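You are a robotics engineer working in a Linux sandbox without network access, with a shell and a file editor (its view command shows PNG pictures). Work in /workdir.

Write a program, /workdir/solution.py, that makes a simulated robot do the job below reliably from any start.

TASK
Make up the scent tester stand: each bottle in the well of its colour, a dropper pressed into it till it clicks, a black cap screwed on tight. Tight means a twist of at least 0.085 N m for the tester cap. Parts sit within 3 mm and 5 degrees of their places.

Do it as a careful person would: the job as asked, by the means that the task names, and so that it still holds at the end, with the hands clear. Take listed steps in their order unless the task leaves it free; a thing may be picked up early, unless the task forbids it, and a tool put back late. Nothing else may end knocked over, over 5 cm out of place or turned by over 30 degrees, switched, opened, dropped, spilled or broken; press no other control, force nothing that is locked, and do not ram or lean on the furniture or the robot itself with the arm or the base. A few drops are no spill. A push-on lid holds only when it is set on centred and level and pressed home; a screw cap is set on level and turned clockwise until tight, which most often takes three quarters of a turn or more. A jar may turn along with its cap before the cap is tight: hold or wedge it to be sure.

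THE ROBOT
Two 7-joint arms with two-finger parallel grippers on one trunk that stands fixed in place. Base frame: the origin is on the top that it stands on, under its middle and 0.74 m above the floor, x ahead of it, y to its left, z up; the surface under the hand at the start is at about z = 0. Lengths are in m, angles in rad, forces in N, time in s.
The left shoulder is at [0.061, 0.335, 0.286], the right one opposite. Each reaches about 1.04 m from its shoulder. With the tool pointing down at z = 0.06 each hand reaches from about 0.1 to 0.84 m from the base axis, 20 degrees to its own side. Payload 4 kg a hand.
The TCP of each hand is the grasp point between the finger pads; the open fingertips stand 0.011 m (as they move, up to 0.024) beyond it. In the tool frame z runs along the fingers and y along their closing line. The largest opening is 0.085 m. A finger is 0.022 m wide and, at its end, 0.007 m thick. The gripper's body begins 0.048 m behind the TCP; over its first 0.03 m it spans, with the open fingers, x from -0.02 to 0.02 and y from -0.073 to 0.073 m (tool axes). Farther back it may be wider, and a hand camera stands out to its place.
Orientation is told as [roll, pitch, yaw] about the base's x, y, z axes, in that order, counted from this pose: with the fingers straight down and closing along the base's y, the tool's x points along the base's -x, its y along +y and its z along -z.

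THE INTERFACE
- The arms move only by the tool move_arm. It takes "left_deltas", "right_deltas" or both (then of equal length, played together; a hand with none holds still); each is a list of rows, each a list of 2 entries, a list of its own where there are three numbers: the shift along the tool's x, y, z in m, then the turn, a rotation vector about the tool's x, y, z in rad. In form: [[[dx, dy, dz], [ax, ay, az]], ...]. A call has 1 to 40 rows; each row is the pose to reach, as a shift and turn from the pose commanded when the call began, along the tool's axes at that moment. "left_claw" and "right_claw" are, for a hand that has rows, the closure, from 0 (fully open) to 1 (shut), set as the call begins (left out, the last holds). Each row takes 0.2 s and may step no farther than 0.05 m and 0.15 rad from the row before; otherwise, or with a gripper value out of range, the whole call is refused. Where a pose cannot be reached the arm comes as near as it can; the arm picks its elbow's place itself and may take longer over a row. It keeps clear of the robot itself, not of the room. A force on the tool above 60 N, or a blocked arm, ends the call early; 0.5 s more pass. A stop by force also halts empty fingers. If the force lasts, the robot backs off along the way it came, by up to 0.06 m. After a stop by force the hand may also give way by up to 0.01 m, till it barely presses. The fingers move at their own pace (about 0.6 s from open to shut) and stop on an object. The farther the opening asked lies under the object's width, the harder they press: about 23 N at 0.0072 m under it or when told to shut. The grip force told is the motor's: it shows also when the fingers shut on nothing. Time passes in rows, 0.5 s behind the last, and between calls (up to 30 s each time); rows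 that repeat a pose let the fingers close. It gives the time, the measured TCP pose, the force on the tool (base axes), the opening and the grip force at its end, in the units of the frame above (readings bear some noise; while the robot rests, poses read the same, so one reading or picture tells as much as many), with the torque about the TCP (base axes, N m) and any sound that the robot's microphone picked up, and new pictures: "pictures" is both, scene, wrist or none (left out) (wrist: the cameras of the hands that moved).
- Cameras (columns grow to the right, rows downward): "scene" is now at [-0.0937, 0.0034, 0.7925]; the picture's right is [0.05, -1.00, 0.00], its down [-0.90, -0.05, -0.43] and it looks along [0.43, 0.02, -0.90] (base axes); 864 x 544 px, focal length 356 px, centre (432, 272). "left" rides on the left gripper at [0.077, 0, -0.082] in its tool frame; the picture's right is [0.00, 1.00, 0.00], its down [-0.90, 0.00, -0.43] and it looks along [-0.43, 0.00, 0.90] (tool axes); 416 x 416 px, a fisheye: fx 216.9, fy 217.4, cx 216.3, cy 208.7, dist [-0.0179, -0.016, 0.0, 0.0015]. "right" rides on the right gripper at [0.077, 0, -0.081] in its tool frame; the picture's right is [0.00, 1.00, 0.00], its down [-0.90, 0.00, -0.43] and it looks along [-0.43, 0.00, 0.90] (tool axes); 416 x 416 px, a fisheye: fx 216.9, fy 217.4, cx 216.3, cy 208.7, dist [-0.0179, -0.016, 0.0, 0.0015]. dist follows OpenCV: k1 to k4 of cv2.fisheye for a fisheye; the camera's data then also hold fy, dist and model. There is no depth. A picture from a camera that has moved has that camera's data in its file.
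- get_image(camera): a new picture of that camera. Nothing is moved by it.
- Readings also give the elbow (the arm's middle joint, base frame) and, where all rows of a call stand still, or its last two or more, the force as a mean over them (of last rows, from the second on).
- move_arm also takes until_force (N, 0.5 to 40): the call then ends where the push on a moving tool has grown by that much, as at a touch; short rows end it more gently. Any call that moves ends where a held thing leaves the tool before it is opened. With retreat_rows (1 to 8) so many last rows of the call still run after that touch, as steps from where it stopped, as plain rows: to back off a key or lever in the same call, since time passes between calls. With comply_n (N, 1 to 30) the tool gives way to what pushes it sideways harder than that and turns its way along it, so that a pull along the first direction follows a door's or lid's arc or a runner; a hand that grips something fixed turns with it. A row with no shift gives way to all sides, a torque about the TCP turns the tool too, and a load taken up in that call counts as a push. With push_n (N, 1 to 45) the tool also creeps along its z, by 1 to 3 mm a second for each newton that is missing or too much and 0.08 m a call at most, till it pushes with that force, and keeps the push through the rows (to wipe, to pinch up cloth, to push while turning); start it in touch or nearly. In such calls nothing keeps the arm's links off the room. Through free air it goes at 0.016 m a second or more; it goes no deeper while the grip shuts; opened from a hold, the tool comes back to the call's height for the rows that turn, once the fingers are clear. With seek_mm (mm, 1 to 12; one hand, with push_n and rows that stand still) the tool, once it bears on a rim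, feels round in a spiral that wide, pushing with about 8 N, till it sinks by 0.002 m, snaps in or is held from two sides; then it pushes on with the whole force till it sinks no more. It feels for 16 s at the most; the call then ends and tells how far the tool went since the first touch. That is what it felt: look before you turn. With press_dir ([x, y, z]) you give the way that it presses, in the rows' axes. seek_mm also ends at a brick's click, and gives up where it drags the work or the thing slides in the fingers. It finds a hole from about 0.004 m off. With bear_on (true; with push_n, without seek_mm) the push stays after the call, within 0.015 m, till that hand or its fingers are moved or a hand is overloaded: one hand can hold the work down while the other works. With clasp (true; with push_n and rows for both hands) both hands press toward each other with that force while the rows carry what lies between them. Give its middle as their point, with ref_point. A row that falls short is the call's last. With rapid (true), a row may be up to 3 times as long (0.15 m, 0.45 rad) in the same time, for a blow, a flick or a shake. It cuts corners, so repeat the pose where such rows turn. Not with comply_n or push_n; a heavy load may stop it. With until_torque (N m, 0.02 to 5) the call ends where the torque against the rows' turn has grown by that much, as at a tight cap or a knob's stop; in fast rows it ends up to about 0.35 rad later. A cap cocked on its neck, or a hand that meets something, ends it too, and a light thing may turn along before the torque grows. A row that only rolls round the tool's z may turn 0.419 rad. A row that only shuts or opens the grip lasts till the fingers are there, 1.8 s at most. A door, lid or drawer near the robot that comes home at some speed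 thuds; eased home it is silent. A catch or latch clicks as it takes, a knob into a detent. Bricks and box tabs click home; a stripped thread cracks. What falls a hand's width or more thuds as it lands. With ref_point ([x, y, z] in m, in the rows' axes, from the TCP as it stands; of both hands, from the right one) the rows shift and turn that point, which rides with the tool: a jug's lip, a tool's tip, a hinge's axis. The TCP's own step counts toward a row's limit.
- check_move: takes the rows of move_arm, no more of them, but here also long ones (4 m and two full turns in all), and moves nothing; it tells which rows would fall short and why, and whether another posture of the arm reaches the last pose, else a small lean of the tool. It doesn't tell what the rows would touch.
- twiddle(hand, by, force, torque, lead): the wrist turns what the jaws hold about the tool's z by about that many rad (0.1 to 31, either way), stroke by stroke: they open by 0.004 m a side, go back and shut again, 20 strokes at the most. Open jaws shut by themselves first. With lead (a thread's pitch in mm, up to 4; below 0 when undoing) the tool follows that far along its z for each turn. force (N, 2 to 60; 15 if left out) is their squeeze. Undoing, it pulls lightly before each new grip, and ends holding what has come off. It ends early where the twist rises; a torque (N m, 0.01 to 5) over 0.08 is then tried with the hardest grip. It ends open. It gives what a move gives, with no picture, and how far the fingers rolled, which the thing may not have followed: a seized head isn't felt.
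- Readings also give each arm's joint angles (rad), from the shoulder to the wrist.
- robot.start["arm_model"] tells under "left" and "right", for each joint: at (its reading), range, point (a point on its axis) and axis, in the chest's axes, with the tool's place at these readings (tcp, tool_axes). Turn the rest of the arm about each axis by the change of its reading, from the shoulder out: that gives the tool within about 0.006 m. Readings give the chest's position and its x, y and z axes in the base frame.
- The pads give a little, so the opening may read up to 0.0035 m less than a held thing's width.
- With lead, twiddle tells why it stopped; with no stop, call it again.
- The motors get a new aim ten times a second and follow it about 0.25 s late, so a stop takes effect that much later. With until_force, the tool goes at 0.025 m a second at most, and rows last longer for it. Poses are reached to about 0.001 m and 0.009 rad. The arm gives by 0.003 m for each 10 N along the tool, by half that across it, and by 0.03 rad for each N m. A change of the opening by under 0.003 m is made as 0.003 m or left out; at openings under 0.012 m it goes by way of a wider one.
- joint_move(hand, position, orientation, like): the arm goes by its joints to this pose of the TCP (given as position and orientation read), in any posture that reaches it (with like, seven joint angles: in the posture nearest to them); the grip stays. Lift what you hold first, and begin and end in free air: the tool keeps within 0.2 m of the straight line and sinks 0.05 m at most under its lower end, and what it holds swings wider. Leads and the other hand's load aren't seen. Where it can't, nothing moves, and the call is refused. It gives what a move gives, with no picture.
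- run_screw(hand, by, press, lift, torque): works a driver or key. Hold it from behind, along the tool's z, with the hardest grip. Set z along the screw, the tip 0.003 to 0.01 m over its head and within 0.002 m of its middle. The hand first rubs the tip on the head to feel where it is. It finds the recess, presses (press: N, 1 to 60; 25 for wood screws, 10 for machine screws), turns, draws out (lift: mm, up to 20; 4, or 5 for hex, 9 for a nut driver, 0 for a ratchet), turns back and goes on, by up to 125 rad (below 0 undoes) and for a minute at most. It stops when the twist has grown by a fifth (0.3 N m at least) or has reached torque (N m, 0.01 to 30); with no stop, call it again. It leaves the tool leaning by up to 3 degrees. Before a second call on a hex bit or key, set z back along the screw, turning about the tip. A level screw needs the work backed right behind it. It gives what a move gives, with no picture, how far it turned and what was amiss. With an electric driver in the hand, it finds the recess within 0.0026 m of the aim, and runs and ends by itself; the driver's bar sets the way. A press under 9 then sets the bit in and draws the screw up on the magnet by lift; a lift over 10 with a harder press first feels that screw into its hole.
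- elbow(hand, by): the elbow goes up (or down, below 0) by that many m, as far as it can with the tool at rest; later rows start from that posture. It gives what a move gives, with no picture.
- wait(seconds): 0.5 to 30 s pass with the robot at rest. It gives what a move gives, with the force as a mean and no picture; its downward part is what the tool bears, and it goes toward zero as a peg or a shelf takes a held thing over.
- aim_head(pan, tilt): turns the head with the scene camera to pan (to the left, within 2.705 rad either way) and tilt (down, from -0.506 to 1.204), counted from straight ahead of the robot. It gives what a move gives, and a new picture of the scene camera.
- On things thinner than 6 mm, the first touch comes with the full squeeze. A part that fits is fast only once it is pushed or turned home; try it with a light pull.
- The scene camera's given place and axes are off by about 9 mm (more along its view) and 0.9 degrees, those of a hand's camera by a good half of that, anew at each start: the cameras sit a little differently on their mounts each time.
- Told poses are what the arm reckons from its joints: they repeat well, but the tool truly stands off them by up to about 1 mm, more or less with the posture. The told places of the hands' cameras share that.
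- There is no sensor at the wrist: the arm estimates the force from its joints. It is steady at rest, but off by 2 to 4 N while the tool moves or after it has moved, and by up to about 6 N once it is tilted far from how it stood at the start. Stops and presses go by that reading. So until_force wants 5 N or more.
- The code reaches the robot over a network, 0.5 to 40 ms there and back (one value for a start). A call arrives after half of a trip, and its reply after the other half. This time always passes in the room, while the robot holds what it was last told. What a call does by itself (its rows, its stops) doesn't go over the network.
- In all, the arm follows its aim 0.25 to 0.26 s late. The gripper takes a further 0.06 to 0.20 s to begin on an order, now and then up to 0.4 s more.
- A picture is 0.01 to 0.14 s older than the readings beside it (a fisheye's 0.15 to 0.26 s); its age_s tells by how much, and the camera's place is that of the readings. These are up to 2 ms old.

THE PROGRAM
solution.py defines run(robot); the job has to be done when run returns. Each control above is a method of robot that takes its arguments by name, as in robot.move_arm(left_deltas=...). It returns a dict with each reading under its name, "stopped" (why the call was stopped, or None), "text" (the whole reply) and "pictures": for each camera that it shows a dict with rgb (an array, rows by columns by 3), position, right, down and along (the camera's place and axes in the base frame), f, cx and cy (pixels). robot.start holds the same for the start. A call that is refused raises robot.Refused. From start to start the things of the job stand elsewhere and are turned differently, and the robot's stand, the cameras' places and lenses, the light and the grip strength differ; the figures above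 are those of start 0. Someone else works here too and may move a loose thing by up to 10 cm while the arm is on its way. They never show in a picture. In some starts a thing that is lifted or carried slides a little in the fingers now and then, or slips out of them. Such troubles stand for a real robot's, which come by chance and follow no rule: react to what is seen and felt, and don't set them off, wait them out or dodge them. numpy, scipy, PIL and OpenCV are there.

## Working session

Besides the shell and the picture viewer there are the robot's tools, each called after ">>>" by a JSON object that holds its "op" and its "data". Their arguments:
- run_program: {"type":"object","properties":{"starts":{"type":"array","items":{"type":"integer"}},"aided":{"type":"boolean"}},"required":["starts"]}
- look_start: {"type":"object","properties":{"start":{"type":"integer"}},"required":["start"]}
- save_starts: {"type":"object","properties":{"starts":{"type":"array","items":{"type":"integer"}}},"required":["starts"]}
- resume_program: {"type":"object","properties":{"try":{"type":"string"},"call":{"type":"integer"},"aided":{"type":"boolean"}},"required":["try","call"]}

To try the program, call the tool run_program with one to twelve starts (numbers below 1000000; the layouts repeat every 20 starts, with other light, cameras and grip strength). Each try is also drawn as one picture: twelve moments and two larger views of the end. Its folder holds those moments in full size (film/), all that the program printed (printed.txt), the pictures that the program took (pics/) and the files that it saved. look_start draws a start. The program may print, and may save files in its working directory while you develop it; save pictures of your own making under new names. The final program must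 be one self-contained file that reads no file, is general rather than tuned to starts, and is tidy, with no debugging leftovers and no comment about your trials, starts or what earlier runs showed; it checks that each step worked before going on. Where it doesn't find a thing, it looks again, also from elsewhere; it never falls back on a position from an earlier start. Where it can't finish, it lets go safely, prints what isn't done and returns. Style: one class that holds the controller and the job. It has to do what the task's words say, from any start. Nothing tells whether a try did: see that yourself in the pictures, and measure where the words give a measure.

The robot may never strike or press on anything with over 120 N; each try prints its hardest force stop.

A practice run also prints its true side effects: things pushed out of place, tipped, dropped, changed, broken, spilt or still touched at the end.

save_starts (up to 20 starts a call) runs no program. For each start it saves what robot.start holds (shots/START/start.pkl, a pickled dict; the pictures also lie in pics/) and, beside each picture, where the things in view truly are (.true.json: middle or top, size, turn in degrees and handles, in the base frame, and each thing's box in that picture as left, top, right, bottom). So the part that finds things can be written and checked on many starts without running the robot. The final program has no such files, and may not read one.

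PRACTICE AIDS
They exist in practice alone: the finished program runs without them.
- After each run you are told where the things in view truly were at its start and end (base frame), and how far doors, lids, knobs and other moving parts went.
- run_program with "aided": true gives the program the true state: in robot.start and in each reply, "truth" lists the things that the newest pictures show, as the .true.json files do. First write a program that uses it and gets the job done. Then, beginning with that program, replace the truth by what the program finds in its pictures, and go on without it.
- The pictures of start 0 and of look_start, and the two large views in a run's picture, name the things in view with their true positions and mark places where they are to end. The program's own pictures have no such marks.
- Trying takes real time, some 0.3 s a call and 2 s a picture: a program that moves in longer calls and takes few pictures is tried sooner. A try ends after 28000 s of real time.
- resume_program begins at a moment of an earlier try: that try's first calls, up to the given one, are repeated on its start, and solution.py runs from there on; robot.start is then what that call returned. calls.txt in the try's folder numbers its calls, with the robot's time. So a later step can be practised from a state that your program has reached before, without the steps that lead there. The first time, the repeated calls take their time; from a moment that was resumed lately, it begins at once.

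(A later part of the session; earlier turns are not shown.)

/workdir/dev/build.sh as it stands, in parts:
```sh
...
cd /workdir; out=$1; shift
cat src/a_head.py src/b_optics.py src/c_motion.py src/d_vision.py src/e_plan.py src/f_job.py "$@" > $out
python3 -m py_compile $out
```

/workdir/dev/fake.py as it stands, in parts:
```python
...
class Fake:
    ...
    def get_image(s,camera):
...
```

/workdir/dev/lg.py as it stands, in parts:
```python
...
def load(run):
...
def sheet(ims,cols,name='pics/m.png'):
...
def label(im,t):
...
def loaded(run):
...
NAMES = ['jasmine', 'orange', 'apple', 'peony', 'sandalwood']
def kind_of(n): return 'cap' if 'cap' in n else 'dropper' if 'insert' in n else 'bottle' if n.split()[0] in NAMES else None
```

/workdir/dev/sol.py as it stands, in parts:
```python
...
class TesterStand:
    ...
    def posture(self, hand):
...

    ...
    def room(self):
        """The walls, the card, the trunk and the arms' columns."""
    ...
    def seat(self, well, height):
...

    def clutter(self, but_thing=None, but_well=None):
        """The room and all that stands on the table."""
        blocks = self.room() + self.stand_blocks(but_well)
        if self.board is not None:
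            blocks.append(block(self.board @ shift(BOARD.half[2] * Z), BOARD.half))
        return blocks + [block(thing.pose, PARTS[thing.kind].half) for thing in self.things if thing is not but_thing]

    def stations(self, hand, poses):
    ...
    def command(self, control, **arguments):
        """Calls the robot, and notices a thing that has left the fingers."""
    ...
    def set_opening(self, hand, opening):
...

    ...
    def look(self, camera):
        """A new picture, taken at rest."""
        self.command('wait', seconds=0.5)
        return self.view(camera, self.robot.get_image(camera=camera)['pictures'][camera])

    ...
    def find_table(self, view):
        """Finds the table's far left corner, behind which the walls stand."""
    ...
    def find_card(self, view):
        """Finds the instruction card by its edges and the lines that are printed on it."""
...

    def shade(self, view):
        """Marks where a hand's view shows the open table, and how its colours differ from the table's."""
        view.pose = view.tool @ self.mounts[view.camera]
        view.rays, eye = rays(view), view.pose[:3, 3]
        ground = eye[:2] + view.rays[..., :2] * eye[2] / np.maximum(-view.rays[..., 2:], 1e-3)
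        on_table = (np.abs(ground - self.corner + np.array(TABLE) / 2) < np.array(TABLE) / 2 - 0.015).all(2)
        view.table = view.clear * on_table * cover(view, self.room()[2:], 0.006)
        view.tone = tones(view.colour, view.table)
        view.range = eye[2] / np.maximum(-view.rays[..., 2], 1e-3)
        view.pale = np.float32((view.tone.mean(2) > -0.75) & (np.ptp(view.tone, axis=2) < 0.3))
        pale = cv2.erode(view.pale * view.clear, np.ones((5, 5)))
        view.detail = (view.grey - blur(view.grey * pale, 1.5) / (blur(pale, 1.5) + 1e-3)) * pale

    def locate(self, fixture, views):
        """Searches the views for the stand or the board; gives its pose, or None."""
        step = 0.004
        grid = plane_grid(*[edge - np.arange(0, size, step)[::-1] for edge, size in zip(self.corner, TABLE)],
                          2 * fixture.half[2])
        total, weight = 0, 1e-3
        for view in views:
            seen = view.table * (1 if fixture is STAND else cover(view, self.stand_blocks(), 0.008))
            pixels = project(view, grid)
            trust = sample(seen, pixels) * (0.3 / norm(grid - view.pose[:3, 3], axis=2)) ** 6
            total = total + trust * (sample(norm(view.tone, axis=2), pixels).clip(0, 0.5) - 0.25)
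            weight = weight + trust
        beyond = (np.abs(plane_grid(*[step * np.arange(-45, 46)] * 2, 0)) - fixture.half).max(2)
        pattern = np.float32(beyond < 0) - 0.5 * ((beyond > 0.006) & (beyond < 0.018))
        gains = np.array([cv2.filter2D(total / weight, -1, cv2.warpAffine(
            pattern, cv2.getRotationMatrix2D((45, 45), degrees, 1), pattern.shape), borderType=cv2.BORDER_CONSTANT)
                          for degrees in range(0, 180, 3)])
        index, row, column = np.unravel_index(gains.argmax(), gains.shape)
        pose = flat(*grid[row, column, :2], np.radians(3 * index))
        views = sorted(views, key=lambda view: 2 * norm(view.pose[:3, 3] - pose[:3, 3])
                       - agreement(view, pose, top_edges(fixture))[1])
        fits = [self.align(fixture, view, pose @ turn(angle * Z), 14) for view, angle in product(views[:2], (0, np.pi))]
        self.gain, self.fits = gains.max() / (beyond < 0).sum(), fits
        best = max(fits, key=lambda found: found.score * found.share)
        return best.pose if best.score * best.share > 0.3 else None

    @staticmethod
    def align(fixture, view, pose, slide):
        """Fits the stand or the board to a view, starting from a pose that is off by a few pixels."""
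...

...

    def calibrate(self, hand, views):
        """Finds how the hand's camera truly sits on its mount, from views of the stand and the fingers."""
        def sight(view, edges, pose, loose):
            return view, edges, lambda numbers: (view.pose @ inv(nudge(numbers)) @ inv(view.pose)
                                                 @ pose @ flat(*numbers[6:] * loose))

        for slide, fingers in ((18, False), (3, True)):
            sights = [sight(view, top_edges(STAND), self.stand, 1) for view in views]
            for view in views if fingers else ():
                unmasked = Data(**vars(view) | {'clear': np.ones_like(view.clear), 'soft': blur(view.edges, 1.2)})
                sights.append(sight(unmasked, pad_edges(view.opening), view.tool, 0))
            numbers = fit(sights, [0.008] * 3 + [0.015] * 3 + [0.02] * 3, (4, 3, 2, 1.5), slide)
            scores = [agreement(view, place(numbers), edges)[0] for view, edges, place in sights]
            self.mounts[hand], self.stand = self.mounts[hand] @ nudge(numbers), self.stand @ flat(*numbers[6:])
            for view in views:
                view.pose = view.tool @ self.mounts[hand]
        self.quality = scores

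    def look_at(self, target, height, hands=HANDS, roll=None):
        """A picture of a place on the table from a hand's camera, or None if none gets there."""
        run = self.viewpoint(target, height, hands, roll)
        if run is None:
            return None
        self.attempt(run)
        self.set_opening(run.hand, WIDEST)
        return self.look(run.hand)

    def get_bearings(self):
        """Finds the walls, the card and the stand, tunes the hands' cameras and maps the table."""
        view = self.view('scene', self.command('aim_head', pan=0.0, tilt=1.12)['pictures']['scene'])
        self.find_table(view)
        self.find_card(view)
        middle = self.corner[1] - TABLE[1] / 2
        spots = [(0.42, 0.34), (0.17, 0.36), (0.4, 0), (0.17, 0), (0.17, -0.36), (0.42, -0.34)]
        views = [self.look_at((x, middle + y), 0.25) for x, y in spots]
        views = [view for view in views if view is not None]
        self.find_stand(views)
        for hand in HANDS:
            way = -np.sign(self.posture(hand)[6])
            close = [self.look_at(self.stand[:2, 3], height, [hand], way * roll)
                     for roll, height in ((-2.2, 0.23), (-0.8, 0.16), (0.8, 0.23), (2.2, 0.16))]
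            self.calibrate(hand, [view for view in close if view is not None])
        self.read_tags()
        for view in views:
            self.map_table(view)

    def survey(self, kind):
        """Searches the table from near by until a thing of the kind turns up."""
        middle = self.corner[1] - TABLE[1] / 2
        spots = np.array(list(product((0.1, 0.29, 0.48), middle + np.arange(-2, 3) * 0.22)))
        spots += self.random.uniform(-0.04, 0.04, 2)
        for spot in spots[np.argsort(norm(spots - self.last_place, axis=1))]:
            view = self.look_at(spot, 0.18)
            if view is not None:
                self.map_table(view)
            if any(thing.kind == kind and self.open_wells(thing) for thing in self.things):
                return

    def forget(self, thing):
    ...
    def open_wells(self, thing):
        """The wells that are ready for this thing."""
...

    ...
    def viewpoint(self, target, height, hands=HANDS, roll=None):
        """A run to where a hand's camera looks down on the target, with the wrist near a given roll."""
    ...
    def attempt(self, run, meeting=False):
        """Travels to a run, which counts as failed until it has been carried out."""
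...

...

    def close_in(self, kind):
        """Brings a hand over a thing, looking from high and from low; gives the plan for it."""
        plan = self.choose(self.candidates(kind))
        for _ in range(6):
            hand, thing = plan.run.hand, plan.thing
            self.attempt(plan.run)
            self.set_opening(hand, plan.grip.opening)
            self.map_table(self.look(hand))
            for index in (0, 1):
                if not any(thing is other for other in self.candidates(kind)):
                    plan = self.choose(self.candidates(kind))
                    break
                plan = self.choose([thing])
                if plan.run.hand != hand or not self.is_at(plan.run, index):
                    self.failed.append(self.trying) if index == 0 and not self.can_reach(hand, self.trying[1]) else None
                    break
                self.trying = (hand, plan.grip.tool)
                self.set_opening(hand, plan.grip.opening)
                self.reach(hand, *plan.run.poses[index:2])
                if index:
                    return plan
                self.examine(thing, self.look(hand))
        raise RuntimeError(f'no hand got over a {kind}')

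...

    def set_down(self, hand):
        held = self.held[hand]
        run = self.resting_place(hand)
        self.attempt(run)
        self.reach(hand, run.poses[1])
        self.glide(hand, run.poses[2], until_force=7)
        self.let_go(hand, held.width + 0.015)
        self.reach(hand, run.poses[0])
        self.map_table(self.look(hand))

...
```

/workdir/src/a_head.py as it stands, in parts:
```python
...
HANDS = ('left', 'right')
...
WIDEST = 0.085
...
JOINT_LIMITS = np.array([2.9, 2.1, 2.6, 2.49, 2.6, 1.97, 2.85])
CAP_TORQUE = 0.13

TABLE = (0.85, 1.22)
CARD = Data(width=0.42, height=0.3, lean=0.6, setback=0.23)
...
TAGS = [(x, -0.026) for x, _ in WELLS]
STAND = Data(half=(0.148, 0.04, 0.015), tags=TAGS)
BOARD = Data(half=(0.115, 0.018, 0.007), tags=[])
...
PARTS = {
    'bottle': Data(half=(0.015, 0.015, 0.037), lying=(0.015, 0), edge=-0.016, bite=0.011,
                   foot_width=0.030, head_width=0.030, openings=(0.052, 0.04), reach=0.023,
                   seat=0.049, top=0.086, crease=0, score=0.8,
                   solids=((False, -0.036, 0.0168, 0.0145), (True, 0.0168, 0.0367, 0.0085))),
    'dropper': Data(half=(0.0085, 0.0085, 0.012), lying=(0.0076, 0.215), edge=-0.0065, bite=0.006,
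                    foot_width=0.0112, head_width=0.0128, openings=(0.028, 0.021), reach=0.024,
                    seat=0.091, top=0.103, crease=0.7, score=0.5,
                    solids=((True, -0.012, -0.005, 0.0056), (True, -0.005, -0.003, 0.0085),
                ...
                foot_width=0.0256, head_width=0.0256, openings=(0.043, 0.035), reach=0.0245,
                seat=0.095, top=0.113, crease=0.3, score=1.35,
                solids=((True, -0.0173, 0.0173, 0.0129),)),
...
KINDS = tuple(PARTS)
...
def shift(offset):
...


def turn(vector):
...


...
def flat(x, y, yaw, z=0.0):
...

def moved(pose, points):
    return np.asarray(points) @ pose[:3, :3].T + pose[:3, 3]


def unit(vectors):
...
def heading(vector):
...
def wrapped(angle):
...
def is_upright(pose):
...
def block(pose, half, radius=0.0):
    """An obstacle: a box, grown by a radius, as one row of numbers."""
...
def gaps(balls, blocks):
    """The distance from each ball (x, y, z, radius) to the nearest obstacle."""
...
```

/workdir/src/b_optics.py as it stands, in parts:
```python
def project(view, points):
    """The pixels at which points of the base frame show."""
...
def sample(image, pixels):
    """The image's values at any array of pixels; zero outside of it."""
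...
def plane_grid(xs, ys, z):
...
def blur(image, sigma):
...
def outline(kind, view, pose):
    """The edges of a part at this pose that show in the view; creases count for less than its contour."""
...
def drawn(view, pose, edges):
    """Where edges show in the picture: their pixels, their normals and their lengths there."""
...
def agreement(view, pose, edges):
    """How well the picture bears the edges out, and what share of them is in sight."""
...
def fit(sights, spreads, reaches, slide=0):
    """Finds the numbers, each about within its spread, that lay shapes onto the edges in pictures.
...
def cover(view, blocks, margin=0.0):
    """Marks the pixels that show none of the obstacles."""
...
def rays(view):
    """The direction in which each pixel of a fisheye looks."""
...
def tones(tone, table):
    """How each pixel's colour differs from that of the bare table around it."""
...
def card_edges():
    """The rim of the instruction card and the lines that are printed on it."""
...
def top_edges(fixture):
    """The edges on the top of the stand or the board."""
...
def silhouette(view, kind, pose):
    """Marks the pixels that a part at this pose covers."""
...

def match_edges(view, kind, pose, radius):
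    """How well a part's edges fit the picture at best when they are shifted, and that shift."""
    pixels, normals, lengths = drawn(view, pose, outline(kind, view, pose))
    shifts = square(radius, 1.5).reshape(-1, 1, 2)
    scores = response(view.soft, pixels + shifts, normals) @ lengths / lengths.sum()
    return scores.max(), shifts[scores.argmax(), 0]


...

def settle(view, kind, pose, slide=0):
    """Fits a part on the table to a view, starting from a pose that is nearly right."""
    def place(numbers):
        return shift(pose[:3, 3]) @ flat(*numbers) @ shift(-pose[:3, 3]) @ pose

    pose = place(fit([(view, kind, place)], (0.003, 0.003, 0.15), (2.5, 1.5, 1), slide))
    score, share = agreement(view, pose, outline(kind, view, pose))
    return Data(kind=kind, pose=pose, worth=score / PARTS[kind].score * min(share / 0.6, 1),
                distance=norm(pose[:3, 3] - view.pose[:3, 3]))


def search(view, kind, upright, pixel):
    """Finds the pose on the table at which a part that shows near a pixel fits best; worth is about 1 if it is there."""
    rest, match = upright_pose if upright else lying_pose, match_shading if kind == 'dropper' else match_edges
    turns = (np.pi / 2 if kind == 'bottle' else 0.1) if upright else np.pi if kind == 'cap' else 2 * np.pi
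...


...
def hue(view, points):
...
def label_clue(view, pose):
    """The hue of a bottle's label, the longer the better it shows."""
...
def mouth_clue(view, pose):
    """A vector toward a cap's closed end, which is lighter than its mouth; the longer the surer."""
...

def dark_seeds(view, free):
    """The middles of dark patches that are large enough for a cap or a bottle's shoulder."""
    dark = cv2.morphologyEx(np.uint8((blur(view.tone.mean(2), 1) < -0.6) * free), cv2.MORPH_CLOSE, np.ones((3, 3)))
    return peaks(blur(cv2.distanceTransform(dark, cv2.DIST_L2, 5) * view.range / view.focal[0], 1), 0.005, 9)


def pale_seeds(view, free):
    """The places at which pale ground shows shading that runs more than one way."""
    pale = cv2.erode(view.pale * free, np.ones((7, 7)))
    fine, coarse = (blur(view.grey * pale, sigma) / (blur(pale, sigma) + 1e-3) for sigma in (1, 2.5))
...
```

View /workdir/pics/m.png

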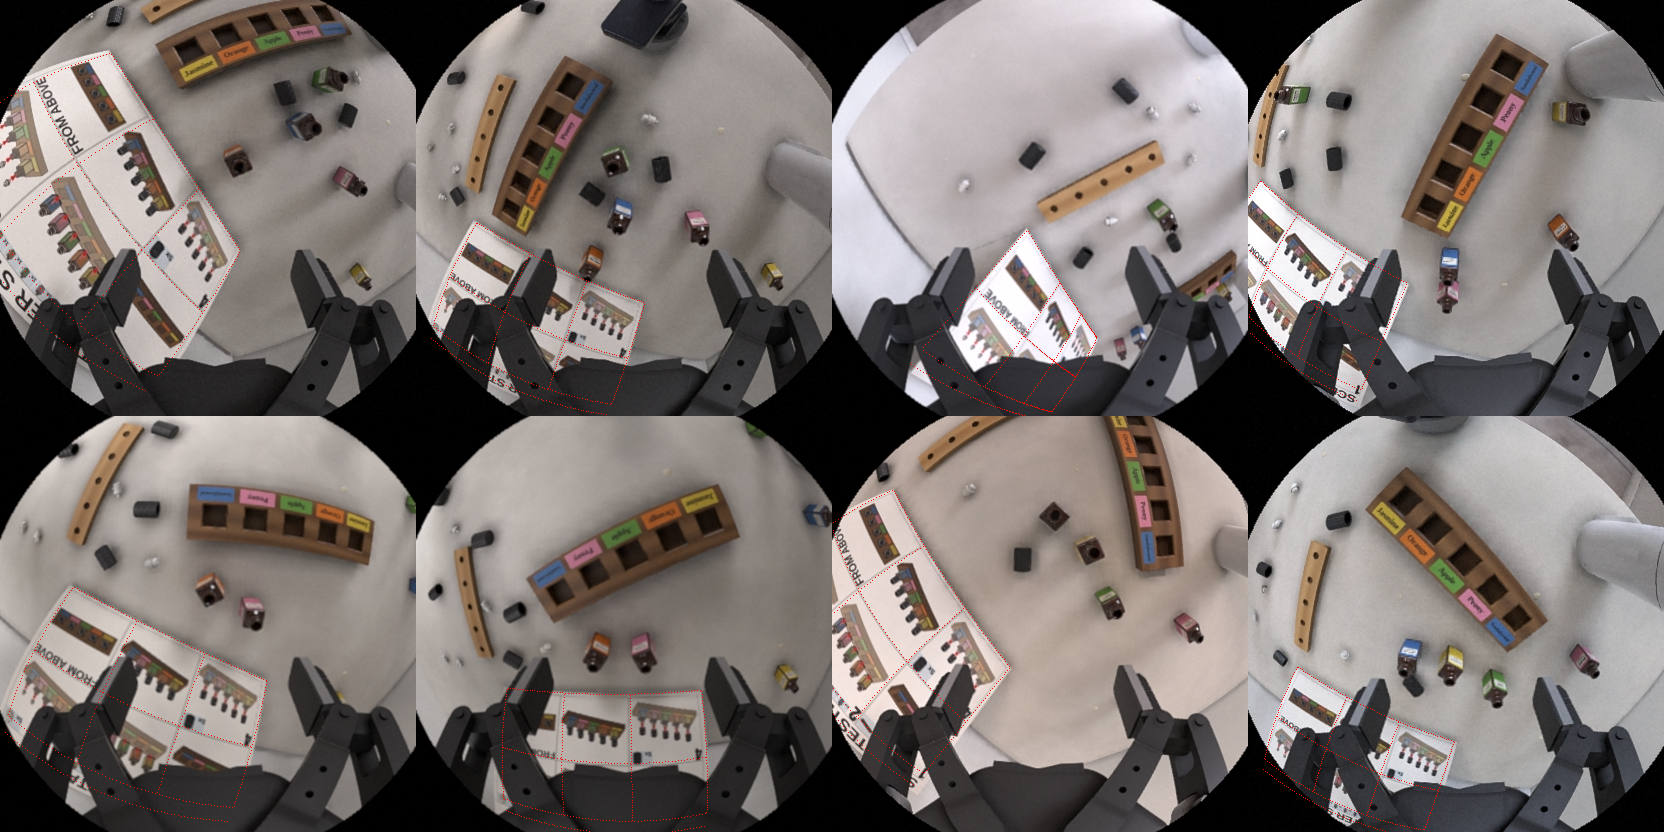

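```bash
cd /workdir; python3 - <<'E'
s=open('src/a_head.py').read()
s=s.replace('''def moved(pose, points):''','''def slid(pose, numbers):
    """A pose shifted over the table and turned on the spot."""
    return shift(pose[:3, 3]) @ flat(*numbers) @ shift(-pose[:3, 3]) @ pose


def moved(pose, points):''')
s=s.replace("CAP_TORQUE = 0.13\n","CAP_TORQUE = 0.13\nSIGHT = 0.42\n")
s=s.replace("score=0.8,","score=0.8, least=0.62,").replace("score=0.5,","score=0.5, least=0.42,").replace("score=1.35,","score=1.35, least=0.62,")
open('src/a_head.py','w').write(s)

s=open('src/b_optics.py').read()
old=s[s.index('def settle(view'):s.index('def search(view')]
new='''def align(view, pose, edges, slide):
    """Fits a large thing on the table to a view, starting from a pose that is off by some pixels."""
    pose = slid(pose, fit([(view, edges, lambda numbers: slid(pose, numbers))], (0.02, 0.02, 0.08), (5, 3, 2, 1.5), slide))
    score, share = agreement(view, pose, edges)
    return Data(pose=pose, score=score, share=share)


def settle(view, kind, pose, slide=0):
    """Fits a part on the table to a view, starting from a pose that is nearly right."""
    pose = slid(pose, fit([(view, kind, lambda numbers: slid(pose, numbers))], (0.003, 0.003, 0.15), (2.5, 1.5, 1), slide))
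    score, share = agreement(view, pose, outline(kind, view, pose))
    return Data(kind=kind, pose=pose, worth=score / PARTS[kind].score * min(share / 0.6, 1),
                distance=norm(pose[:3, 3] - view.pose[:3, 3]))


'''
s=s.replace(old,new)
s=s.replace('''def match_edges(''','''def showing(view, mask, kind, pose):
    """The share of a part's outline that falls on a mask."""
    pixels, _, lengths = drawn(view, pose, outline(kind, view, pose))
    return sample(mask, pixels) @ lengths / lengths.sum()


def match_edges(''')
s=s.replace('''def dark_seeds(view, free):''','''def dark_seeds(view):''').replace("< -0.6) * free)","< -0.6) * view.free)")
s=s.replace('''def pale_seeds(view, free):''','''def pale_seeds(view):''').replace("cv2.erode(view.pale * free,","cv2.erode(view.pale * view.free,")
s=s.replace("cv2.erode(view.pale * view.free, np.ones((7, 7)))","cv2.erode(view.pale * view.free, np.ones((7, 7)), borderValue=0)")
open('src/b_optics.py','w').write(s)

s=open('src/d_vision.py').read()
head=s[:s.index('    def shade(self')]
cal=s[s.index('    def calibrate(self'):s.index('    def look_at(')]
cal=cal.replace("        self.quality = scores\n","""        if not views or np.median(scores[:len(views)]) < 0.6:
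            raise RuntimeError(f'the {hand} camera does not show the stand where it should be')
""")
new=head+'''    def shade(self, view):
        """Marks where a hand's view shows the table, and how it differs from a bare table."""
        view.pose = view.tool @ self.mounts[view.camera]
        view.rays, eye = rays(view), view.pose[:3, 3]
        view.range = np.float32(eye[2] / np.maximum(-view.rays[..., 2], 1e-3))
        ground = eye[:2] + view.rays[..., :2] * view.range[..., None]
        on_table = (np.abs(ground - self.corner + np.array(TABLE) / 2) < np.array(TABLE) / 2 - 0.035).all(2)
        view.table = view.clear * on_table * cover(view, self.room()[2:], 0.002)
        view.white = np.median(view.colour[view.table > 0 if view.table.any() else view.clear > 0], axis=0)
        view.tone = tones(view.colour - view.white, view.table)
        view.pale = np.float32((view.tone.mean(2) > -0.75) & (np.ptp(view.tone, axis=2) < 0.3))
        pale = cv2.erode(view.pale * view.clear, np.ones((5, 5)))
        view.detail = (view.grey - blur(view.grey * pale, 1.5) / (blur(pale, 1.5) + 1e-3)) * pale
        return view

    def locate(self, fixture, views):
        """Searches the views for the stand or the board; gives its pose, or None."""
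        step, edges = 0.004, top_edges(fixture)
        grid = plane_grid(*[edge - np.arange(0, size, step)[::-1] for edge, size in zip(self.corner, TABLE)],
                          2 * fixture.half[2])
        total, weight = 0, 1e-3
        for view in views:
            seen = view.table * (1 if fixture is STAND else cover(view, self.stand_blocks(), 0.008))
            pixels = project(view, grid)
            trust = sample(seen, pixels) * (0.3 / norm(grid - view.pose[:3, 3], axis=2)) ** 6
            total = total + trust * (sample(norm(view.tone, axis=2), pixels).clip(0, 0.5) - 0.25)
            weight = weight + trust
        beyond = (np.abs(plane_grid(*[step * np.arange(-45, 46)] * 2, 0)) - fixture.half).max(2)
        pattern = np.float32(beyond < 0) - 0.5 * ((beyond > 0.006) & (beyond < 0.018))
        gains = np.array([cv2.filter2D(total / weight, -1, cv2.warpAffine(
            pattern, cv2.getRotationMatrix2D((45, 45), degrees, 1), pattern.shape), borderType=cv2.BORDER_CONSTANT)
                          for degrees in range(0, 180, 3)])
        index, row, column = np.unravel_index(gains.argmax(), gains.shape)
        pose = flat(*grid[row, column, :2], np.radians(3 * index))
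        views = sorted(views, key=lambda view: 2 * norm(view.pose[:3, 3] - pose[:3, 3]) - agreement(view, pose, edges)[1])
        best = max((align(view, pose @ turn(angle * Z), edges, 14) for view, angle in product(views[:2], (0, np.pi))),
                   key=lambda found: found.score * found.share)
        return best.pose if best.score * best.share > 0.3 else None

    def stand_blocks(self, but_well=None):
        """The stand and what has been set into it."""
        blocks = [block(self.stand @ shift(STAND.half[2] * Z), STAND.half)]
        for well, level in enumerate(self.level):
            if level and well != but_well:
                blocks += [block(self.seat(well, 0.0335), (0.015, 0.015, 0.0335)),
                           block(self.seat(well, 0.07), (0.007, 0.007, PARTS[KINDS[level - 1]].top - 0.076), 0.006)]
        return blocks

    def board_blocks(self):
        return [] if self.board is None else [block(self.board @ shift(BOARD.half[2] * Z), BOARD.half)]

    def held_blocks(self):
        return [block(self.pose(hand) @ held.offset, PARTS[held.kind].half)
                for hand, held in self.held.items() if held is not None]

'''+cal+'''    def look_at(self, target, height, hands=HANDS, roll=None):
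        """A picture of a place on the table from a hand's camera, as a list that is empty if none gets there."""
        run = self.viewpoint(target, height, hands, roll)
        if run is None:
            return []
        self.attempt(run)
        if self.held[run.hand] is None:
            self.set_opening(run.hand, WIDEST)
        return [self.look(run.hand)]

    def get_bearings(self):
        """Finds the walls, the card and the stand, tunes the hands' cameras and maps the table."""
        view = self.view('scene', self.command('aim_head', pan=0.0, tilt=1.12)['pictures']['scene'])
        self.find_table(view)
        self.find_card(view)
        middle = self.corner[1] - TABLE[1] / 2
        spots = [(0.42, 0.34), (0.17, 0.36), (0.4, 0), (0.17, 0), (0.17, -0.36), (0.42, -0.34)]
        views = [view for x, y in spots for view in self.look_at((x, middle + y), 0.25)]
        self.stand = self.locate(STAND, views)
        if self.stand is None:
            raise RuntimeError('the stand was not found')
        for hand in HANDS:
            way = -np.sign(self.posture(hand)[6])
            close = [view for roll, height in ((-2.2, 0.23), (-0.8, 0.16), (0.8, 0.23), (2.2, 0.16))
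                     for view in self.look_at(self.stand[:2, 3], height, [hand], way * roll)]
            self.calibrate(hand, close)
            views += close
        self.take_stock(views)

    def take_stock(self, views):
        """Reads the card's place, the board's, the wells' colours and the loose things from the views."""
        cards = [align(self.shade(view), self.card, card_edges(), 20) for view in views[:6]]
        card = max(cards, key=lambda found: found.score * found.share)
        self.card = card.pose if card.score * card.share > 0.15 else self.card
        views = [self.shade(view) for view in views]
        self.board = self.locate(BOARD, views)
        views.sort(key=lambda view: agreement(view, self.stand, top_edges(STAND))[1])
        field = plane_grid(np.linspace(-0.021, 0.021, 9), np.linspace(-0.008, 0.008, 5), 2 * STAND.half[2])
        self.tags = unit(np.median([[hue(view, moved(self.stand, field + (*tag, 0))) for tag in TAGS]
                                    for view in views[-3:]], axis=0))
        for view in views:
            self.map_table(view)

    def survey(self, kind):
        """Searches the table from near by until a thing of the kind turns up."""
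        middle = self.corner[1] - TABLE[1] / 2
        spots = np.array(list(product((0.1, 0.29, 0.48), middle + np.arange(-2, 3) * 0.22)))
        spots += self.random.uniform(-0.04, 0.04, 2)
        for spot in [self.last_place, *spots[np.argsort(norm(spots - self.last_place, axis=1))]]:
            for view in self.look_at(spot, 0.18):
                self.map_table(view)
            if any(thing.kind == kind and self.open_wells(thing) for thing in self.things):
                return

    def forget(self, thing):
        self.things = [other for other in self.things if other is not thing]

    def note(self, view, sighting, thing):
        """Enters a sighting of a thing, and takes its pixels out of the view."""
        kind, pose = sighting.kind, sighting.pose
        if kind == 'bottle':
            thing.clues = thing.clues + label_clue(view, pose)
            thing.well = self.well_for(thing.clues)
        elif kind == 'cap':
            thing.clues = thing.clues + mouth_clue(view, pose)
            pose = pose @ turn(np.pi * X) if pose[:3, 2] @ thing.clues < 0 else pose
        else:
            thing.clues = thing.clues / 2 + pose[:3, 2] * sighting.lead / sighting.distance ** 2
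            pose = settle(view, kind, thing.pose).pose if unit(thing.clues) @ pose[:3, 2] < 0.7 else pose
        if sighting.distance < max(thing.distance, 0.3):
            thing.pose, thing.distance = pose, sighting.distance
        self.things = [other for other in self.things if other is not thing and gaps(
            np.r_[other.pose[:3, 3], 0.002], [block(pose, PARTS[kind].half)]) > 0] + [thing]
        rest = 1 - silhouette(view, kind, pose)
        view.free = view.free * cv2.erode(rest, np.ones((5, 5)))
        view.clear = view.clear * rest
        view.seen.append(thing)

    def well_for(self, colour):
        return int((self.tags @ colour).argmax()) if norm(colour) > 0.1 else None

    def review(self, view, thing):
        """Looks whether a known thing is still where it was."""
        kind, distance = thing.kind, norm(thing.pose[:3, 3] - view.pose[:3, 3])
        if distance > SIGHT or showing(view, view.clear, kind, thing.pose) < 0.5:
            return
        if kind == 'dropper':
            sighting = search(view, kind, is_upright(thing.pose), project(view, thing.pose[:3, 3]))
        else:
            sighting = settle(view, kind, thing.pose, int(view.focal[0] * 0.006 / distance))
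        if sighting.worth > PARTS[kind].least:
            self.note(view, sighting, thing)
        elif distance < max(1.1 * thing.distance, 0.3) and showing(view, view.free, kind, thing.pose) > 0.9:
            self.forget(thing)

    def discover(self, view, pixel, kinds):
        """Tries what could stand or lie at a pixel, and enters the best fit if it is good."""
        if not sample(view.free, pixel) or not (8 < pixel).all() or not (pixel < len(view.free) - 8).all():
            return
        sightings = [search(view, kind, upright, pixel) for kind, upright in product(kinds, (False, True))]
        for sighting in sightings:
            sighting.worth *= 1 if is_upright(sighting.pose) == (sighting.kind == 'bottle') else 0.85
        best = max(sightings, key=lambda sighting: sighting.worth)
        ground = view.free * (view.pale if best.kind == 'dropper' else 1)
        if (best.worth > PARTS[best.kind].least + 0.08 and best.distance < SIGHT
                and showing(view, ground, best.kind, best.pose) > (0.85 if best.kind == 'dropper' else 0.5)
                and gaps(np.r_[best.pose[:3, 3], 0.003], self.stand_blocks() + self.board_blocks()) > 0):
            self.note(view, best, Data(kind=best.kind, pose=best.pose, distance=np.inf, clues=np.zeros(3), well=None))

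    def map_table(self, view):
        """Brings the list of loose things up to date with a view; gives those that it shows."""
        view.seen = []
        view.free = view.table * (view.range < SIGHT + 0.04) * cover(
            view, self.stand_blocks() + self.board_blocks() + self.held_blocks(), 0.002)
        for kinds, seeds in ((('bottle', 'cap'), dark_seeds), (('dropper',), pale_seeds)):
            for thing in sorted(self.things, key=lambda thing: norm(thing.pose[:3, 3] - view.pose[:3, 3])):
                if thing.kind in kinds and any(thing is other for other in self.things):
                    self.review(view, thing)
            for pixel in seeds(view):
                self.discover(view, pixel, kinds)
        return view.seen
'''
new=new.replace('''        return self.view(camera, self.robot.get_image(camera=camera)['pictures'][camera])''','''        return self.shade(self.view(camera, self.robot.get_image(camera=camera)['pictures'][camera]))''')
open('src/d_vision.py','w').write(new)
s=open('src/c_motion.py').read()
s=s.replace("""        blocks = self.room() + self.stand_blocks(but_well)
        if self.board is not None:
            blocks.append(block(self.board @ shift(BOARD.half[2] * Z), BOARD.half))
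        return blocks + [block(thing.pose, PARTS[thing.kind].half) for thing in self.things if thing is not but_thing]
""","""        return (self.room() + self.stand_blocks(but_well) + self.board_blocks()
                + [block(thing.pose, PARTS[thing.kind].half) for thing in self.things if thing is not but_thing])
""")
open('src/c_motion.py','w').write(s)
E
dev/build.sh dev/sol.py; cat > dev/t_map.py <<'E'
"""replay the looks of a log through map_table and compare with the truth"""
from lg import *
import time
def check(j,T,tag,prev):
    out=[]
    for th in j.things:
        c=[(norm(np.array(t['centre'])-th.pose[:3,3]),t) for t in T.values() if kind_of(t['name'])==th.kind]
        d,t=min(c,key=lambda x:x[0]) if c else (9,None)
        if d>.007: out.append(('FALSE',th.kind,is_upright(th.pose),tuple(th.pose[:2,3].round(2).tolist())))
        elif th.kind=='bottle' and th.well!=NAMES.index(t['name'].split()[0]): out.append(('WELL',th.well,t['name']))
    for k,t in T.items():
        if t['centre'][2]<.043 and not any(norm(np.array(t['centre'])-th.pose[:3,3])<.007 and kind_of(t['name'])==th.kind for th in j.things): out.append(('MISS',k,tuple(np.round(t['centre'][:2],2).tolist())))
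    if set(out)!=prev: print(tag,len(j.things),[o for o in out if o not in prev],'fixed',[o[:2] for o in prev if o not in out])
    return set(out)
r=sys.argv[1]; j,L=loaded(r); T={}
def truth(e):
    for t in e['truth']:
        k=kind_of(t['name'])
        if not k: continue
        if k=='bottle': T[t['name']]=t; continue
        near=[n for n,o in T.items() if kind_of(o['name'])==k and norm(np.array(o['centre'])-t['centre'])<.012]
        T[near[0] if near else k+str(len(T))]=t
V=[j.shade(view(j,e)) for e in L[:14]]
for e in L[:14]: truth(e)
t0=time.time(); j.take_stock(V); print(r,'stock %.0f s'%(time.time()-t0)); prev=check(j,T,'stock',set())
for th in j.things:
    if th.kind!='bottle':
        t=min(T.values(),key=lambda t:norm(np.array(t['centre'])-th.pose[:3,3])); print(f"  {th.kind[0]} d{th.distance:.2f} e{norm(np.array(t['centre'])-th.pose[:3,3])*1e3:.1f} a{np.degrees(wrapped(heading(th.pose[:3,2])-np.radians(t['yaw'])-np.pi*(th.kind=='cap'))):.0f} c{norm(th.clues):.1f}",end='')
print(); t0=time.time(); n=0
for i,e in list(enumerate(L))[14:]:
    if e['tag']=='pick':
        c=e['trying'][1][:3,3]; k=min(T,key=lambda k:norm(np.array(T[k]['centre'])-c))
        if any(e['held'].values()):
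            for th in list(j.things):
                if norm(th.pose[:3,3]-T[k]['centre'])<.012: j.forget(th)
            T[k]=dict(T[k],centre=[9,9,9])
    if e['tag'] not in('close_in','look_at','set_down'): continue
    truth(e); v=j.shade(view(j,e)); j.map_table(v); prev=check(j,T,i,prev); n+=1
print('per view %.1f s'%((time.time()-t0)/n))
E
cd dev; export OMP_NUM_THREADS=1; ( (python3 t_map.py 011_start0; python3 t_map.py 011_start19) > /tmp/a.txt 2>&1 & (python3 t_map.py 011_start1; python3 t_map.py 011_start15) >/tmp/b.txt 2>&1; wait); cat /tmp/a.txt /tmp/b.txt | cut -c1-260
```

```text
011_start0 stock 8 s
stock 14 [('MISS', 'dropper11', (0.51, -0.24))] fixed []
  c d0.36 e0.8 a-180 c0.0  d d0.33 e1.3 a-2 c4.2  c d0.40 e0.4 a-0 c0.4  c d0.33 e1.0 a-180 c0.0  d d0.33 e1.0 a50 c4.5  d d0.35 e1.0 a5 c4.0  d d0.34 e2.3 a-5 c5.7  c d0.28 e0.4 a1 c2.7  c d0.32 e1.4 a-1 c1.2
44 10 [] fixed [('MISS', 'dropper11')]
55 9 [('FALSE', 'dropper', np.False_, (0.5, -0.23)), ('MISS', 'dropper11', (0.51, -0.24))] fixed []
66 8 [('MISS', 'dropper17', (0.17, -0.22))] fixed [('MISS', 'dropper11'), ('FALSE', 'dropper')]
68 8 [('MISS', 'dropper5', (0.2, -0.18)), ('MISS', 'dropper18', (0.52, -0.28))] fixed [('MISS', 'dropper17')]
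70 8 [('MISS', 'dropper11', (0.51, -0.24))] fixed [('MISS', 'dropper18')]
72 8 [('MISS', 'dropper19', (0.46, -0.33))] fixed []
74 8 [('MISS', 'dropper18', (0.52, -0.28))] fixed [('MISS', 'dropper19')]
76 8 [('MISS', 'dropper20', (0.43, -0.36))] fixed []
78 8 [('MISS', 'dropper19', (0.46, -0.33))] fixed [('MISS', 'dropper20')]
80 8 [('MISS', 'dropper21', (0.42, -0.37))] fixed []
82 8 [('FALSE', 'dropper', np.False_, (0.18, -0.21)), ('MISS', 'dropper17', (0.19, -0.21)), ('MISS', 'dropper20', (0.43, -0.36))] fixed [('MISS', 'dropper21')]
84 8 [('MISS', 'dropper22', (0.48, -0.34))] fixed [('MISS', 'dropper17'), ('FALSE', 'dropper')]
86 8 [('MISS', 'dropper21', (0.42, -0.37)), ('MISS', 'dropper23', (0.26, -0.14))] fixed [('MISS', 'dropper22')]
88 8 [('MISS', 'dropper17', (0.19, -0.21)), ('MISS', 'dropper24', (0.44, -0.3))] fixed [('MISS', 'dropper23')]
90 8 [('MISS', 'dropper22', (0.48, -0.34)), ('MISS', 'dropper25', (0.27, -0.17))] fixed [('MISS', 'dropper24')]
92 8 [('MISS', 'dropper23', (0.26, -0.14)), ('MISS', 'dropper26', (0.43, -0.25))] fixed [('MISS', 'dropper25')]
per view 0.8 s
011_start19 stock 10 s
stock 16 [('FALSE', 'dropper', np.False_, (0.37, 0.43))] fixed []
  d d0.36 e128.4 a-20 c2.5  d d0.34 e1.5 a53 c3.2  c d0.37 e1.7 a1 c0.4  c d0.32 e0.2 a1 c0.3  c d0.27 e0.2 a0 c3.0  c d0.30 e1.3 a179 c0.0  c d0.33 e0.3 a0 c4.4  d d0.28 e0.9 a-52 c7.3  d d0.33 e0.9 a49 c7.1  d d0.31 e0.7 a57 c3.7  d d0.34 e0.8 a51 c1.5
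20 14 [] fixed [('FALSE', 'dropper')]
21 15 [('FALSE', 'cap', np.False_, (0.42, 0.05))] fixed []
27 15 [('FALSE', 'cap', np.False_, (0.08, -0.15))] fixed []
32 13 [] fixed [('FALSE', 'cap')]
49 11 [('MISS', 'dropper9', (0.3, -0.26))] fixed []
50 11 [('MISS', 'dropper5', (0.47, -0.25))] fixed []
52 10 [] fixed [('FALSE', 'cap')]
54 10 [('MISS', 'dropper17', (0.1, 0.17))] fixed []
56 11 [('FALSE', 'dropper', np.False_, (0.38, -0.23)), ('MISS', 'dropper11', (0.37, -0.22)), ('MISS', 'dropper18', (0.39, -0.2))] fixed [('MISS', 'dropper17')]
58 11 [('FALSE', 'dropper', np.False_, (0.1, 0.17)), ('MISS', 'dropper15', (0.4, -0.27)), ('MISS', 'dropper17', (0.11, 0.16))] fixed [('MISS', 'dropper18')]
59 11 [('FALSE', 'dropper', np.False_, (0.38, -0.22))] fixed [('FALSE', 'dropper')]
60 11 [('MISS', 'dropper19', (0.44, -0.35))] fixed [('MISS', 'dropper17'), ('FALSE', 'dropper')]
62 12 [('MISS', 'dropper20', (0.13, 0.17))] fixed [('MISS', 'dropper19')]
63 12 [] fixed [('MISS', 'dropper11'), ('FALSE', 'dropper')]
64 11 [('MISS', 'dropper13', (0.14, 0.08)), ('MISS', 'dropper17', (0.11, 0.16)), ('MISS', 'dropper21', (0.46, -0.4))] fixed [('MISS', 'dropper20')]
66 10 [('MISS', 'dropper7', (0.37, -0.33)), ('MISS', 'dropper19', (0.44, -0.35)), ('MISS', 'dropper22', (0.12, 0.15))] fixed [('MISS', 'dropper21')]
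68 10 [('MISS', 'dropper20', (0.13, 0.17)), ('MISS', 'dropper23', (0.47, -0.38))] fixed [('MISS', 'dropper22')]
70 10 [('MISS', 'dropper21', (0.46, -0.4))] fixed [('MISS', 'dropper23')]
72 10 [('FALSE', 'dropper', np.False_, (0.47, -0.38)), ('MISS', 'dropper23', (0.46, -0.39))] fixed []
75 10 [('FALSE', 'dropper', np.False_, (0.47, -0.37))] fixed [('FALSE', 'dropper')]
per view 0.9 s
011_start1 stock 12 s
  d d0.34 e1.1 a53 c4.0  d d0.34 e1.2 a-48 c2.9  c d0.33 e0.6 a-179 c0.0  c d0.34 e1.3 a0 c0.7  d d0.36 e1.6 a-54 c4.7  d d0.33 e1.6 a46 c2.0  c d0.30 e0.8 a0 c6.1  c d0.33 e1.4 a1 c6.4  c d0.36 e1.5 a-0 c0.4  d d0.35 e3.3 a38 c2.4
15 16 [('FALSE', 'cap', np.False_, (0.53, -0.25))] fixed []
26 16 [('FALSE', 'dropper', np.False_, (0.47, 0.34)), ('FALSE', 'dropper', np.False_, (0.6, 0.19))] fixed []
27 16 [('FALSE', 'dropper', np.False_, (0.48, 0.35))] fixed [('FALSE', 'dropper')]
44 12 [] fixed [('FALSE', 'cap')]
45 11 [('MISS', 'cap10', (0.39, -0.16))] fixed []
46 12 [('MISS', 'dropper7', (0.47, -0.12))] fixed [('MISS', 'cap10')]
48 12 [('MISS', 'dropper16', (0.42, -0.14)), ('MISS', 'dropper17', (0.45, -0.19))] fixed []
50 13 [('MISS', 'dropper9', (0.51, -0.37))] fixed [('MISS', 'dropper17')]
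53 12 [] fixed [('FALSE', 'dropper')]
54 12 [('MISS', 'dropper13', (0.38, -0.22))] fixed [('MISS', 'dropper16')]
56 11 [('MISS', 'cap20', (0.54, -0.22)), ('MISS', 'dropper21', (0.44, -0.22))] fixed [('FALSE', 'dropper')]
58 10 [('MISS', 'cap6', (0.49, -0.19)), ('MISS', 'dropper15', (0.48, -0.17)), ('MISS', 'dropper17', (0.45, -0.19))] fixed [('MISS', 'cap20'), ('MISS', 'dropper21')]
59 9 [('MISS', 'cap10', (0.39, -0.16))] fixed []
60 10 [] fixed [('MISS', 'cap10')]
61 9 [('MISS', 'cap10', (0.39, -0.16))] fixed []
62 10 [] fixed [('MISS', 'cap10')]
64 10 [('MISS', 'dropper22', (0.24, -0.26))] fixed []
65 11 [('FALSE', 'dropper', np.False_, (0.63, -0.26))] fixed []
66 12 [('MISS', 'dropper5', (0.23, -0.28))] fixed [('MISS', 'dropper22')]
69 11 [('MISS', 'cap10', (0.39, -0.16)), ('MISS', 'dropper18', (0.5, -0.4))] fixed []
70 10 [('MISS', 'dropper22', (0.24, -0.26))] fixed []
72 10 [('MISS', 'dropper25', (0.19, -0.26))] fixed []
73 9 [] fixed [('FALSE', 'dropper')]
76 10 [('MISS', 'dropper26', (0.53, 0.23))] fixed [('MISS', 'cap10')]
per view 1.4 s
011_start15 stock 9 s
  d d0.36 e0.9 a-50 c2.3  c d0.32 e1.0 a-180 c0.0  c d0.32 e0.7 a180 c0.5  d d0.33 e1.5 a-53 c5.7  d d0.33 e1.4 a56 c3.2  c d0.34 e0.7 a0 c0.3  d d0.35 e1.3 a54 c3.2  d d0.36 e4.6 a85 c1.2  c d0.31 e1.0 a0 c6.8  c d0.31 e2.3 a-0 c0.4
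22 15 [('FALSE', 'bottle', np.True_, (0.3, 0.43)), ('FALSE', 'dropper', np.True_, (0.47, 0.43)), ('MISS', 'orange tester', (0.26, 0.38))] fixed []
28 12 [] fixed [('FALSE', 'bottle'), ('FALSE', 'dropper')]
32 13 [] fixed [('MISS', 'orange tester')]
33 14 [('FALSE', 'dropper', np.False_, (-0.03, 0.17))] fixed []
60 11 [('MISS', 'dropper13', (0.21, -0.12))] fixed []
61 11 [('MISS', 'dropper5', (0.4, -0.09))] fixed []
63 12 [('FALSE', 'dropper', np.False_, (0.45, -0.08)), ('MISS', 'dropper17', (0.46, -0.07))] fixed []
64 12 [] fixed [('FALSE', 'dropper'), ('MISS', 'dropper17')]
67 12 [('FALSE', 'dropper', np.False_, (0.45, -0.08)), ('MISS', 'dropper17', (0.46, -0.07)), ('MISS', 'dropper18', (0.18, -0.21))] fixed []
68 11 [('MISS', 'dropper15', (0.26, -0.09))] fixed []
69 11 [('MISS', 'dropper19', (0.47, 0.03))] fixed []
70 11 [('MISS', 'dropper7', (0.17, -0.21))] fixed [('MISS', 'dropper18')]
71 11 [('FALSE', 'dropper', np.False_, (0.44, -0.07)), ('MISS', 'dropper16', (0.43, 0.02)), ('MISS', 'dropper20', (0.27, -0.24)), ('MISS', 'dropper21', (0.24, -0.23))] fixed [('MISS', 'dropper19'), ('FALSE', 'dropper')]
72 11 [] fixed [('FALSE', 'dropper'), ('MISS', 'dropper17')]
73 11 [('FALSE', 'dropper', np.False_, (0.47, 0.03)), ('MISS', 'dropper19', (0.47, 0.02))] fixed []
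75 11 [('MISS', 'dropper22', (0.54, -0.28))] fixed [('FALSE', 'dropper'), ('MISS', 'dropper19')]
77 11 [('FALSE', 'dropper', np.False_, (0.47, 0.02)), ('MISS', 'dropper9', (0.58, -0.27)), ('MISS', 'dropper19', (0.47, 0.01))] fixed [('MISS', 'dropper22')]
79 11 [('MISS', 'dropper23', (0.48, -0.25))] fixed []
80 11 [] fixed [('MISS', 'dropper19'), ('FALSE', 'dropper')]
81 10 [('FALSE', 'dropper', np.False_, (0.47, 0.01)), ('MISS', 'dropper19', (0.48, 0.02)), ('MISS', 'dropper22', (0.54, -0.28))] fixed []
82 11 [('FALSE', 'dropper', np.False_, (0.46, -0.06)), ('FALSE', 'dropper', np.False_, (0.49, -0.26)), ('MISS', 'dropper17', (0.46, -0.07))] fixed []
83 11 [('MISS', 'dropper23', (0.48, -0.26))] fixed [('MISS', 'dropper19'), ('MISS', 'dropper23'), ('FALSE', 'dropper')]
84 10 [('MISS', 'cap12', (0.3, 0.02))] fixed []
85 11 [] fixed [('MISS', 'dropper23'), ('FALSE', 'dropper')]
86 11 [('FALSE', 'dropper', np.False_, (0.45, -0.06))] fixed [('FALSE', 'dropper')]
87 12 [] fixed [('MISS', 'cap12')]
88 11 [('MISS', 'cap12', (0.3, 0.02))] fixed []
per view 1.1 s
```

```bash
cd /workdir/dev; cat > t_map.py <<'E'
"""replay the looks of a log through map_table and compare with the truth"""
from lg import *
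import time
r=sys.argv[1]; j,L=loaded(r); ims=[]; N=[0,0]
def crop(v,c,txt,th=None):
    u=project(v,c); Rr=int(217*.045/norm(c-v.pose[:3,3]))
    im=cv2.resize(cv2.getRectSubPix(v.rgb,(2*Rr+1,2*Rr+1),tuple(map(float,u))),(200,200),interpolation=cv2.INTER_CUBIC); k=200/(2*Rr+1)
    if th:
        for p in (drawn(v,th.pose,outline(th.kind,v,th.pose))[0]-u)*k+100: im[int(p[1])%200,int(p[0])%200]=(0,255,255)
    ims.append(label(im,f'{r[9:]}:{v.i} {txt}'))
orig=j.map_table; note=j.note
def noted(v,s,th): th.last=s; note(v,s,th)
j.note=noted
def mapped(v):
    seen=orig(v); T=[t for t in v.truth if kind_of(t['name'])]
    for th in seen:
        s=th.last; N[0]+=1
        d,t=min([(norm(np.array(t['centre'])-s.pose[:3,3]),t) for t in T if kind_of(t['name'])==th.kind]+[(9,None)],key=lambda x:x[0])
        if d>.004+.005*s.distance: crop(v,s.pose[:3,3],f'F {s.worth:.2f} d{s.distance:.2f}',s)
        elif th.kind=='bottle' and th.well not in(None,NAMES.index(t['name'].split()[0])): crop(v,s.pose[:3,3],f'WELL {th.well}',s)
    free=cv2.erode(v.table*cover(v,j.stand_blocks()+j.board_blocks()),np.ones((9,9)),borderValue=0)
    for t in T:
        c=np.array(t['centre']); d=norm(c-v.pose[:3,3])
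        if c[2]<.043 and d<.3 and sample(free,project(v,c))>.99 and not any(norm(th.last.pose[:3,3]-c)<.008 for th in seen): crop(v,c,f'MISS d{d:.2f}')
    return seen
j.map_table=mapped
def mk(i): v=j.shade(view(j,L[i])); v.i=i; return v
j.take_stock([mk(i) for i in range(14)])
for i,e in list(enumerate(L))[14:]:
    if e['tag']=='pick':
        for h,held in e['held'].items():
            if held: j.things=[th for th in j.things if norm(th.pose[:3,3]-(e['trying'][1]@held['offset'])[:3,3])>.012]
    if e['tag'] in('close_in','look_at','set_down'): mapped(mk(i))
print(r,N,len(ims)); pickle.dump(ims,open(f'/tmp/ims_{r}.pkl','wb'))
E
cat > allmap.sh <<'E'
export OMP_NUM_THREADS=1; printf '%s\n' "$@" | xargs -P2 -n1 python3 t_map.py
python3 -c "
from lg import *
sheet([i for r in sys.argv[1:] for i in pickle.load(open(f'/tmp/ims_{r}.pkl','rb'))][:64],8)" "$@"
E
bash allmap.sh 011_start{0,1,15,19}
```

```text
011_start0 [224, 0] 3
011_start1 [257, 0] 15
011_start15 [279, 0] 42
011_start19 [280, 0] 14
```

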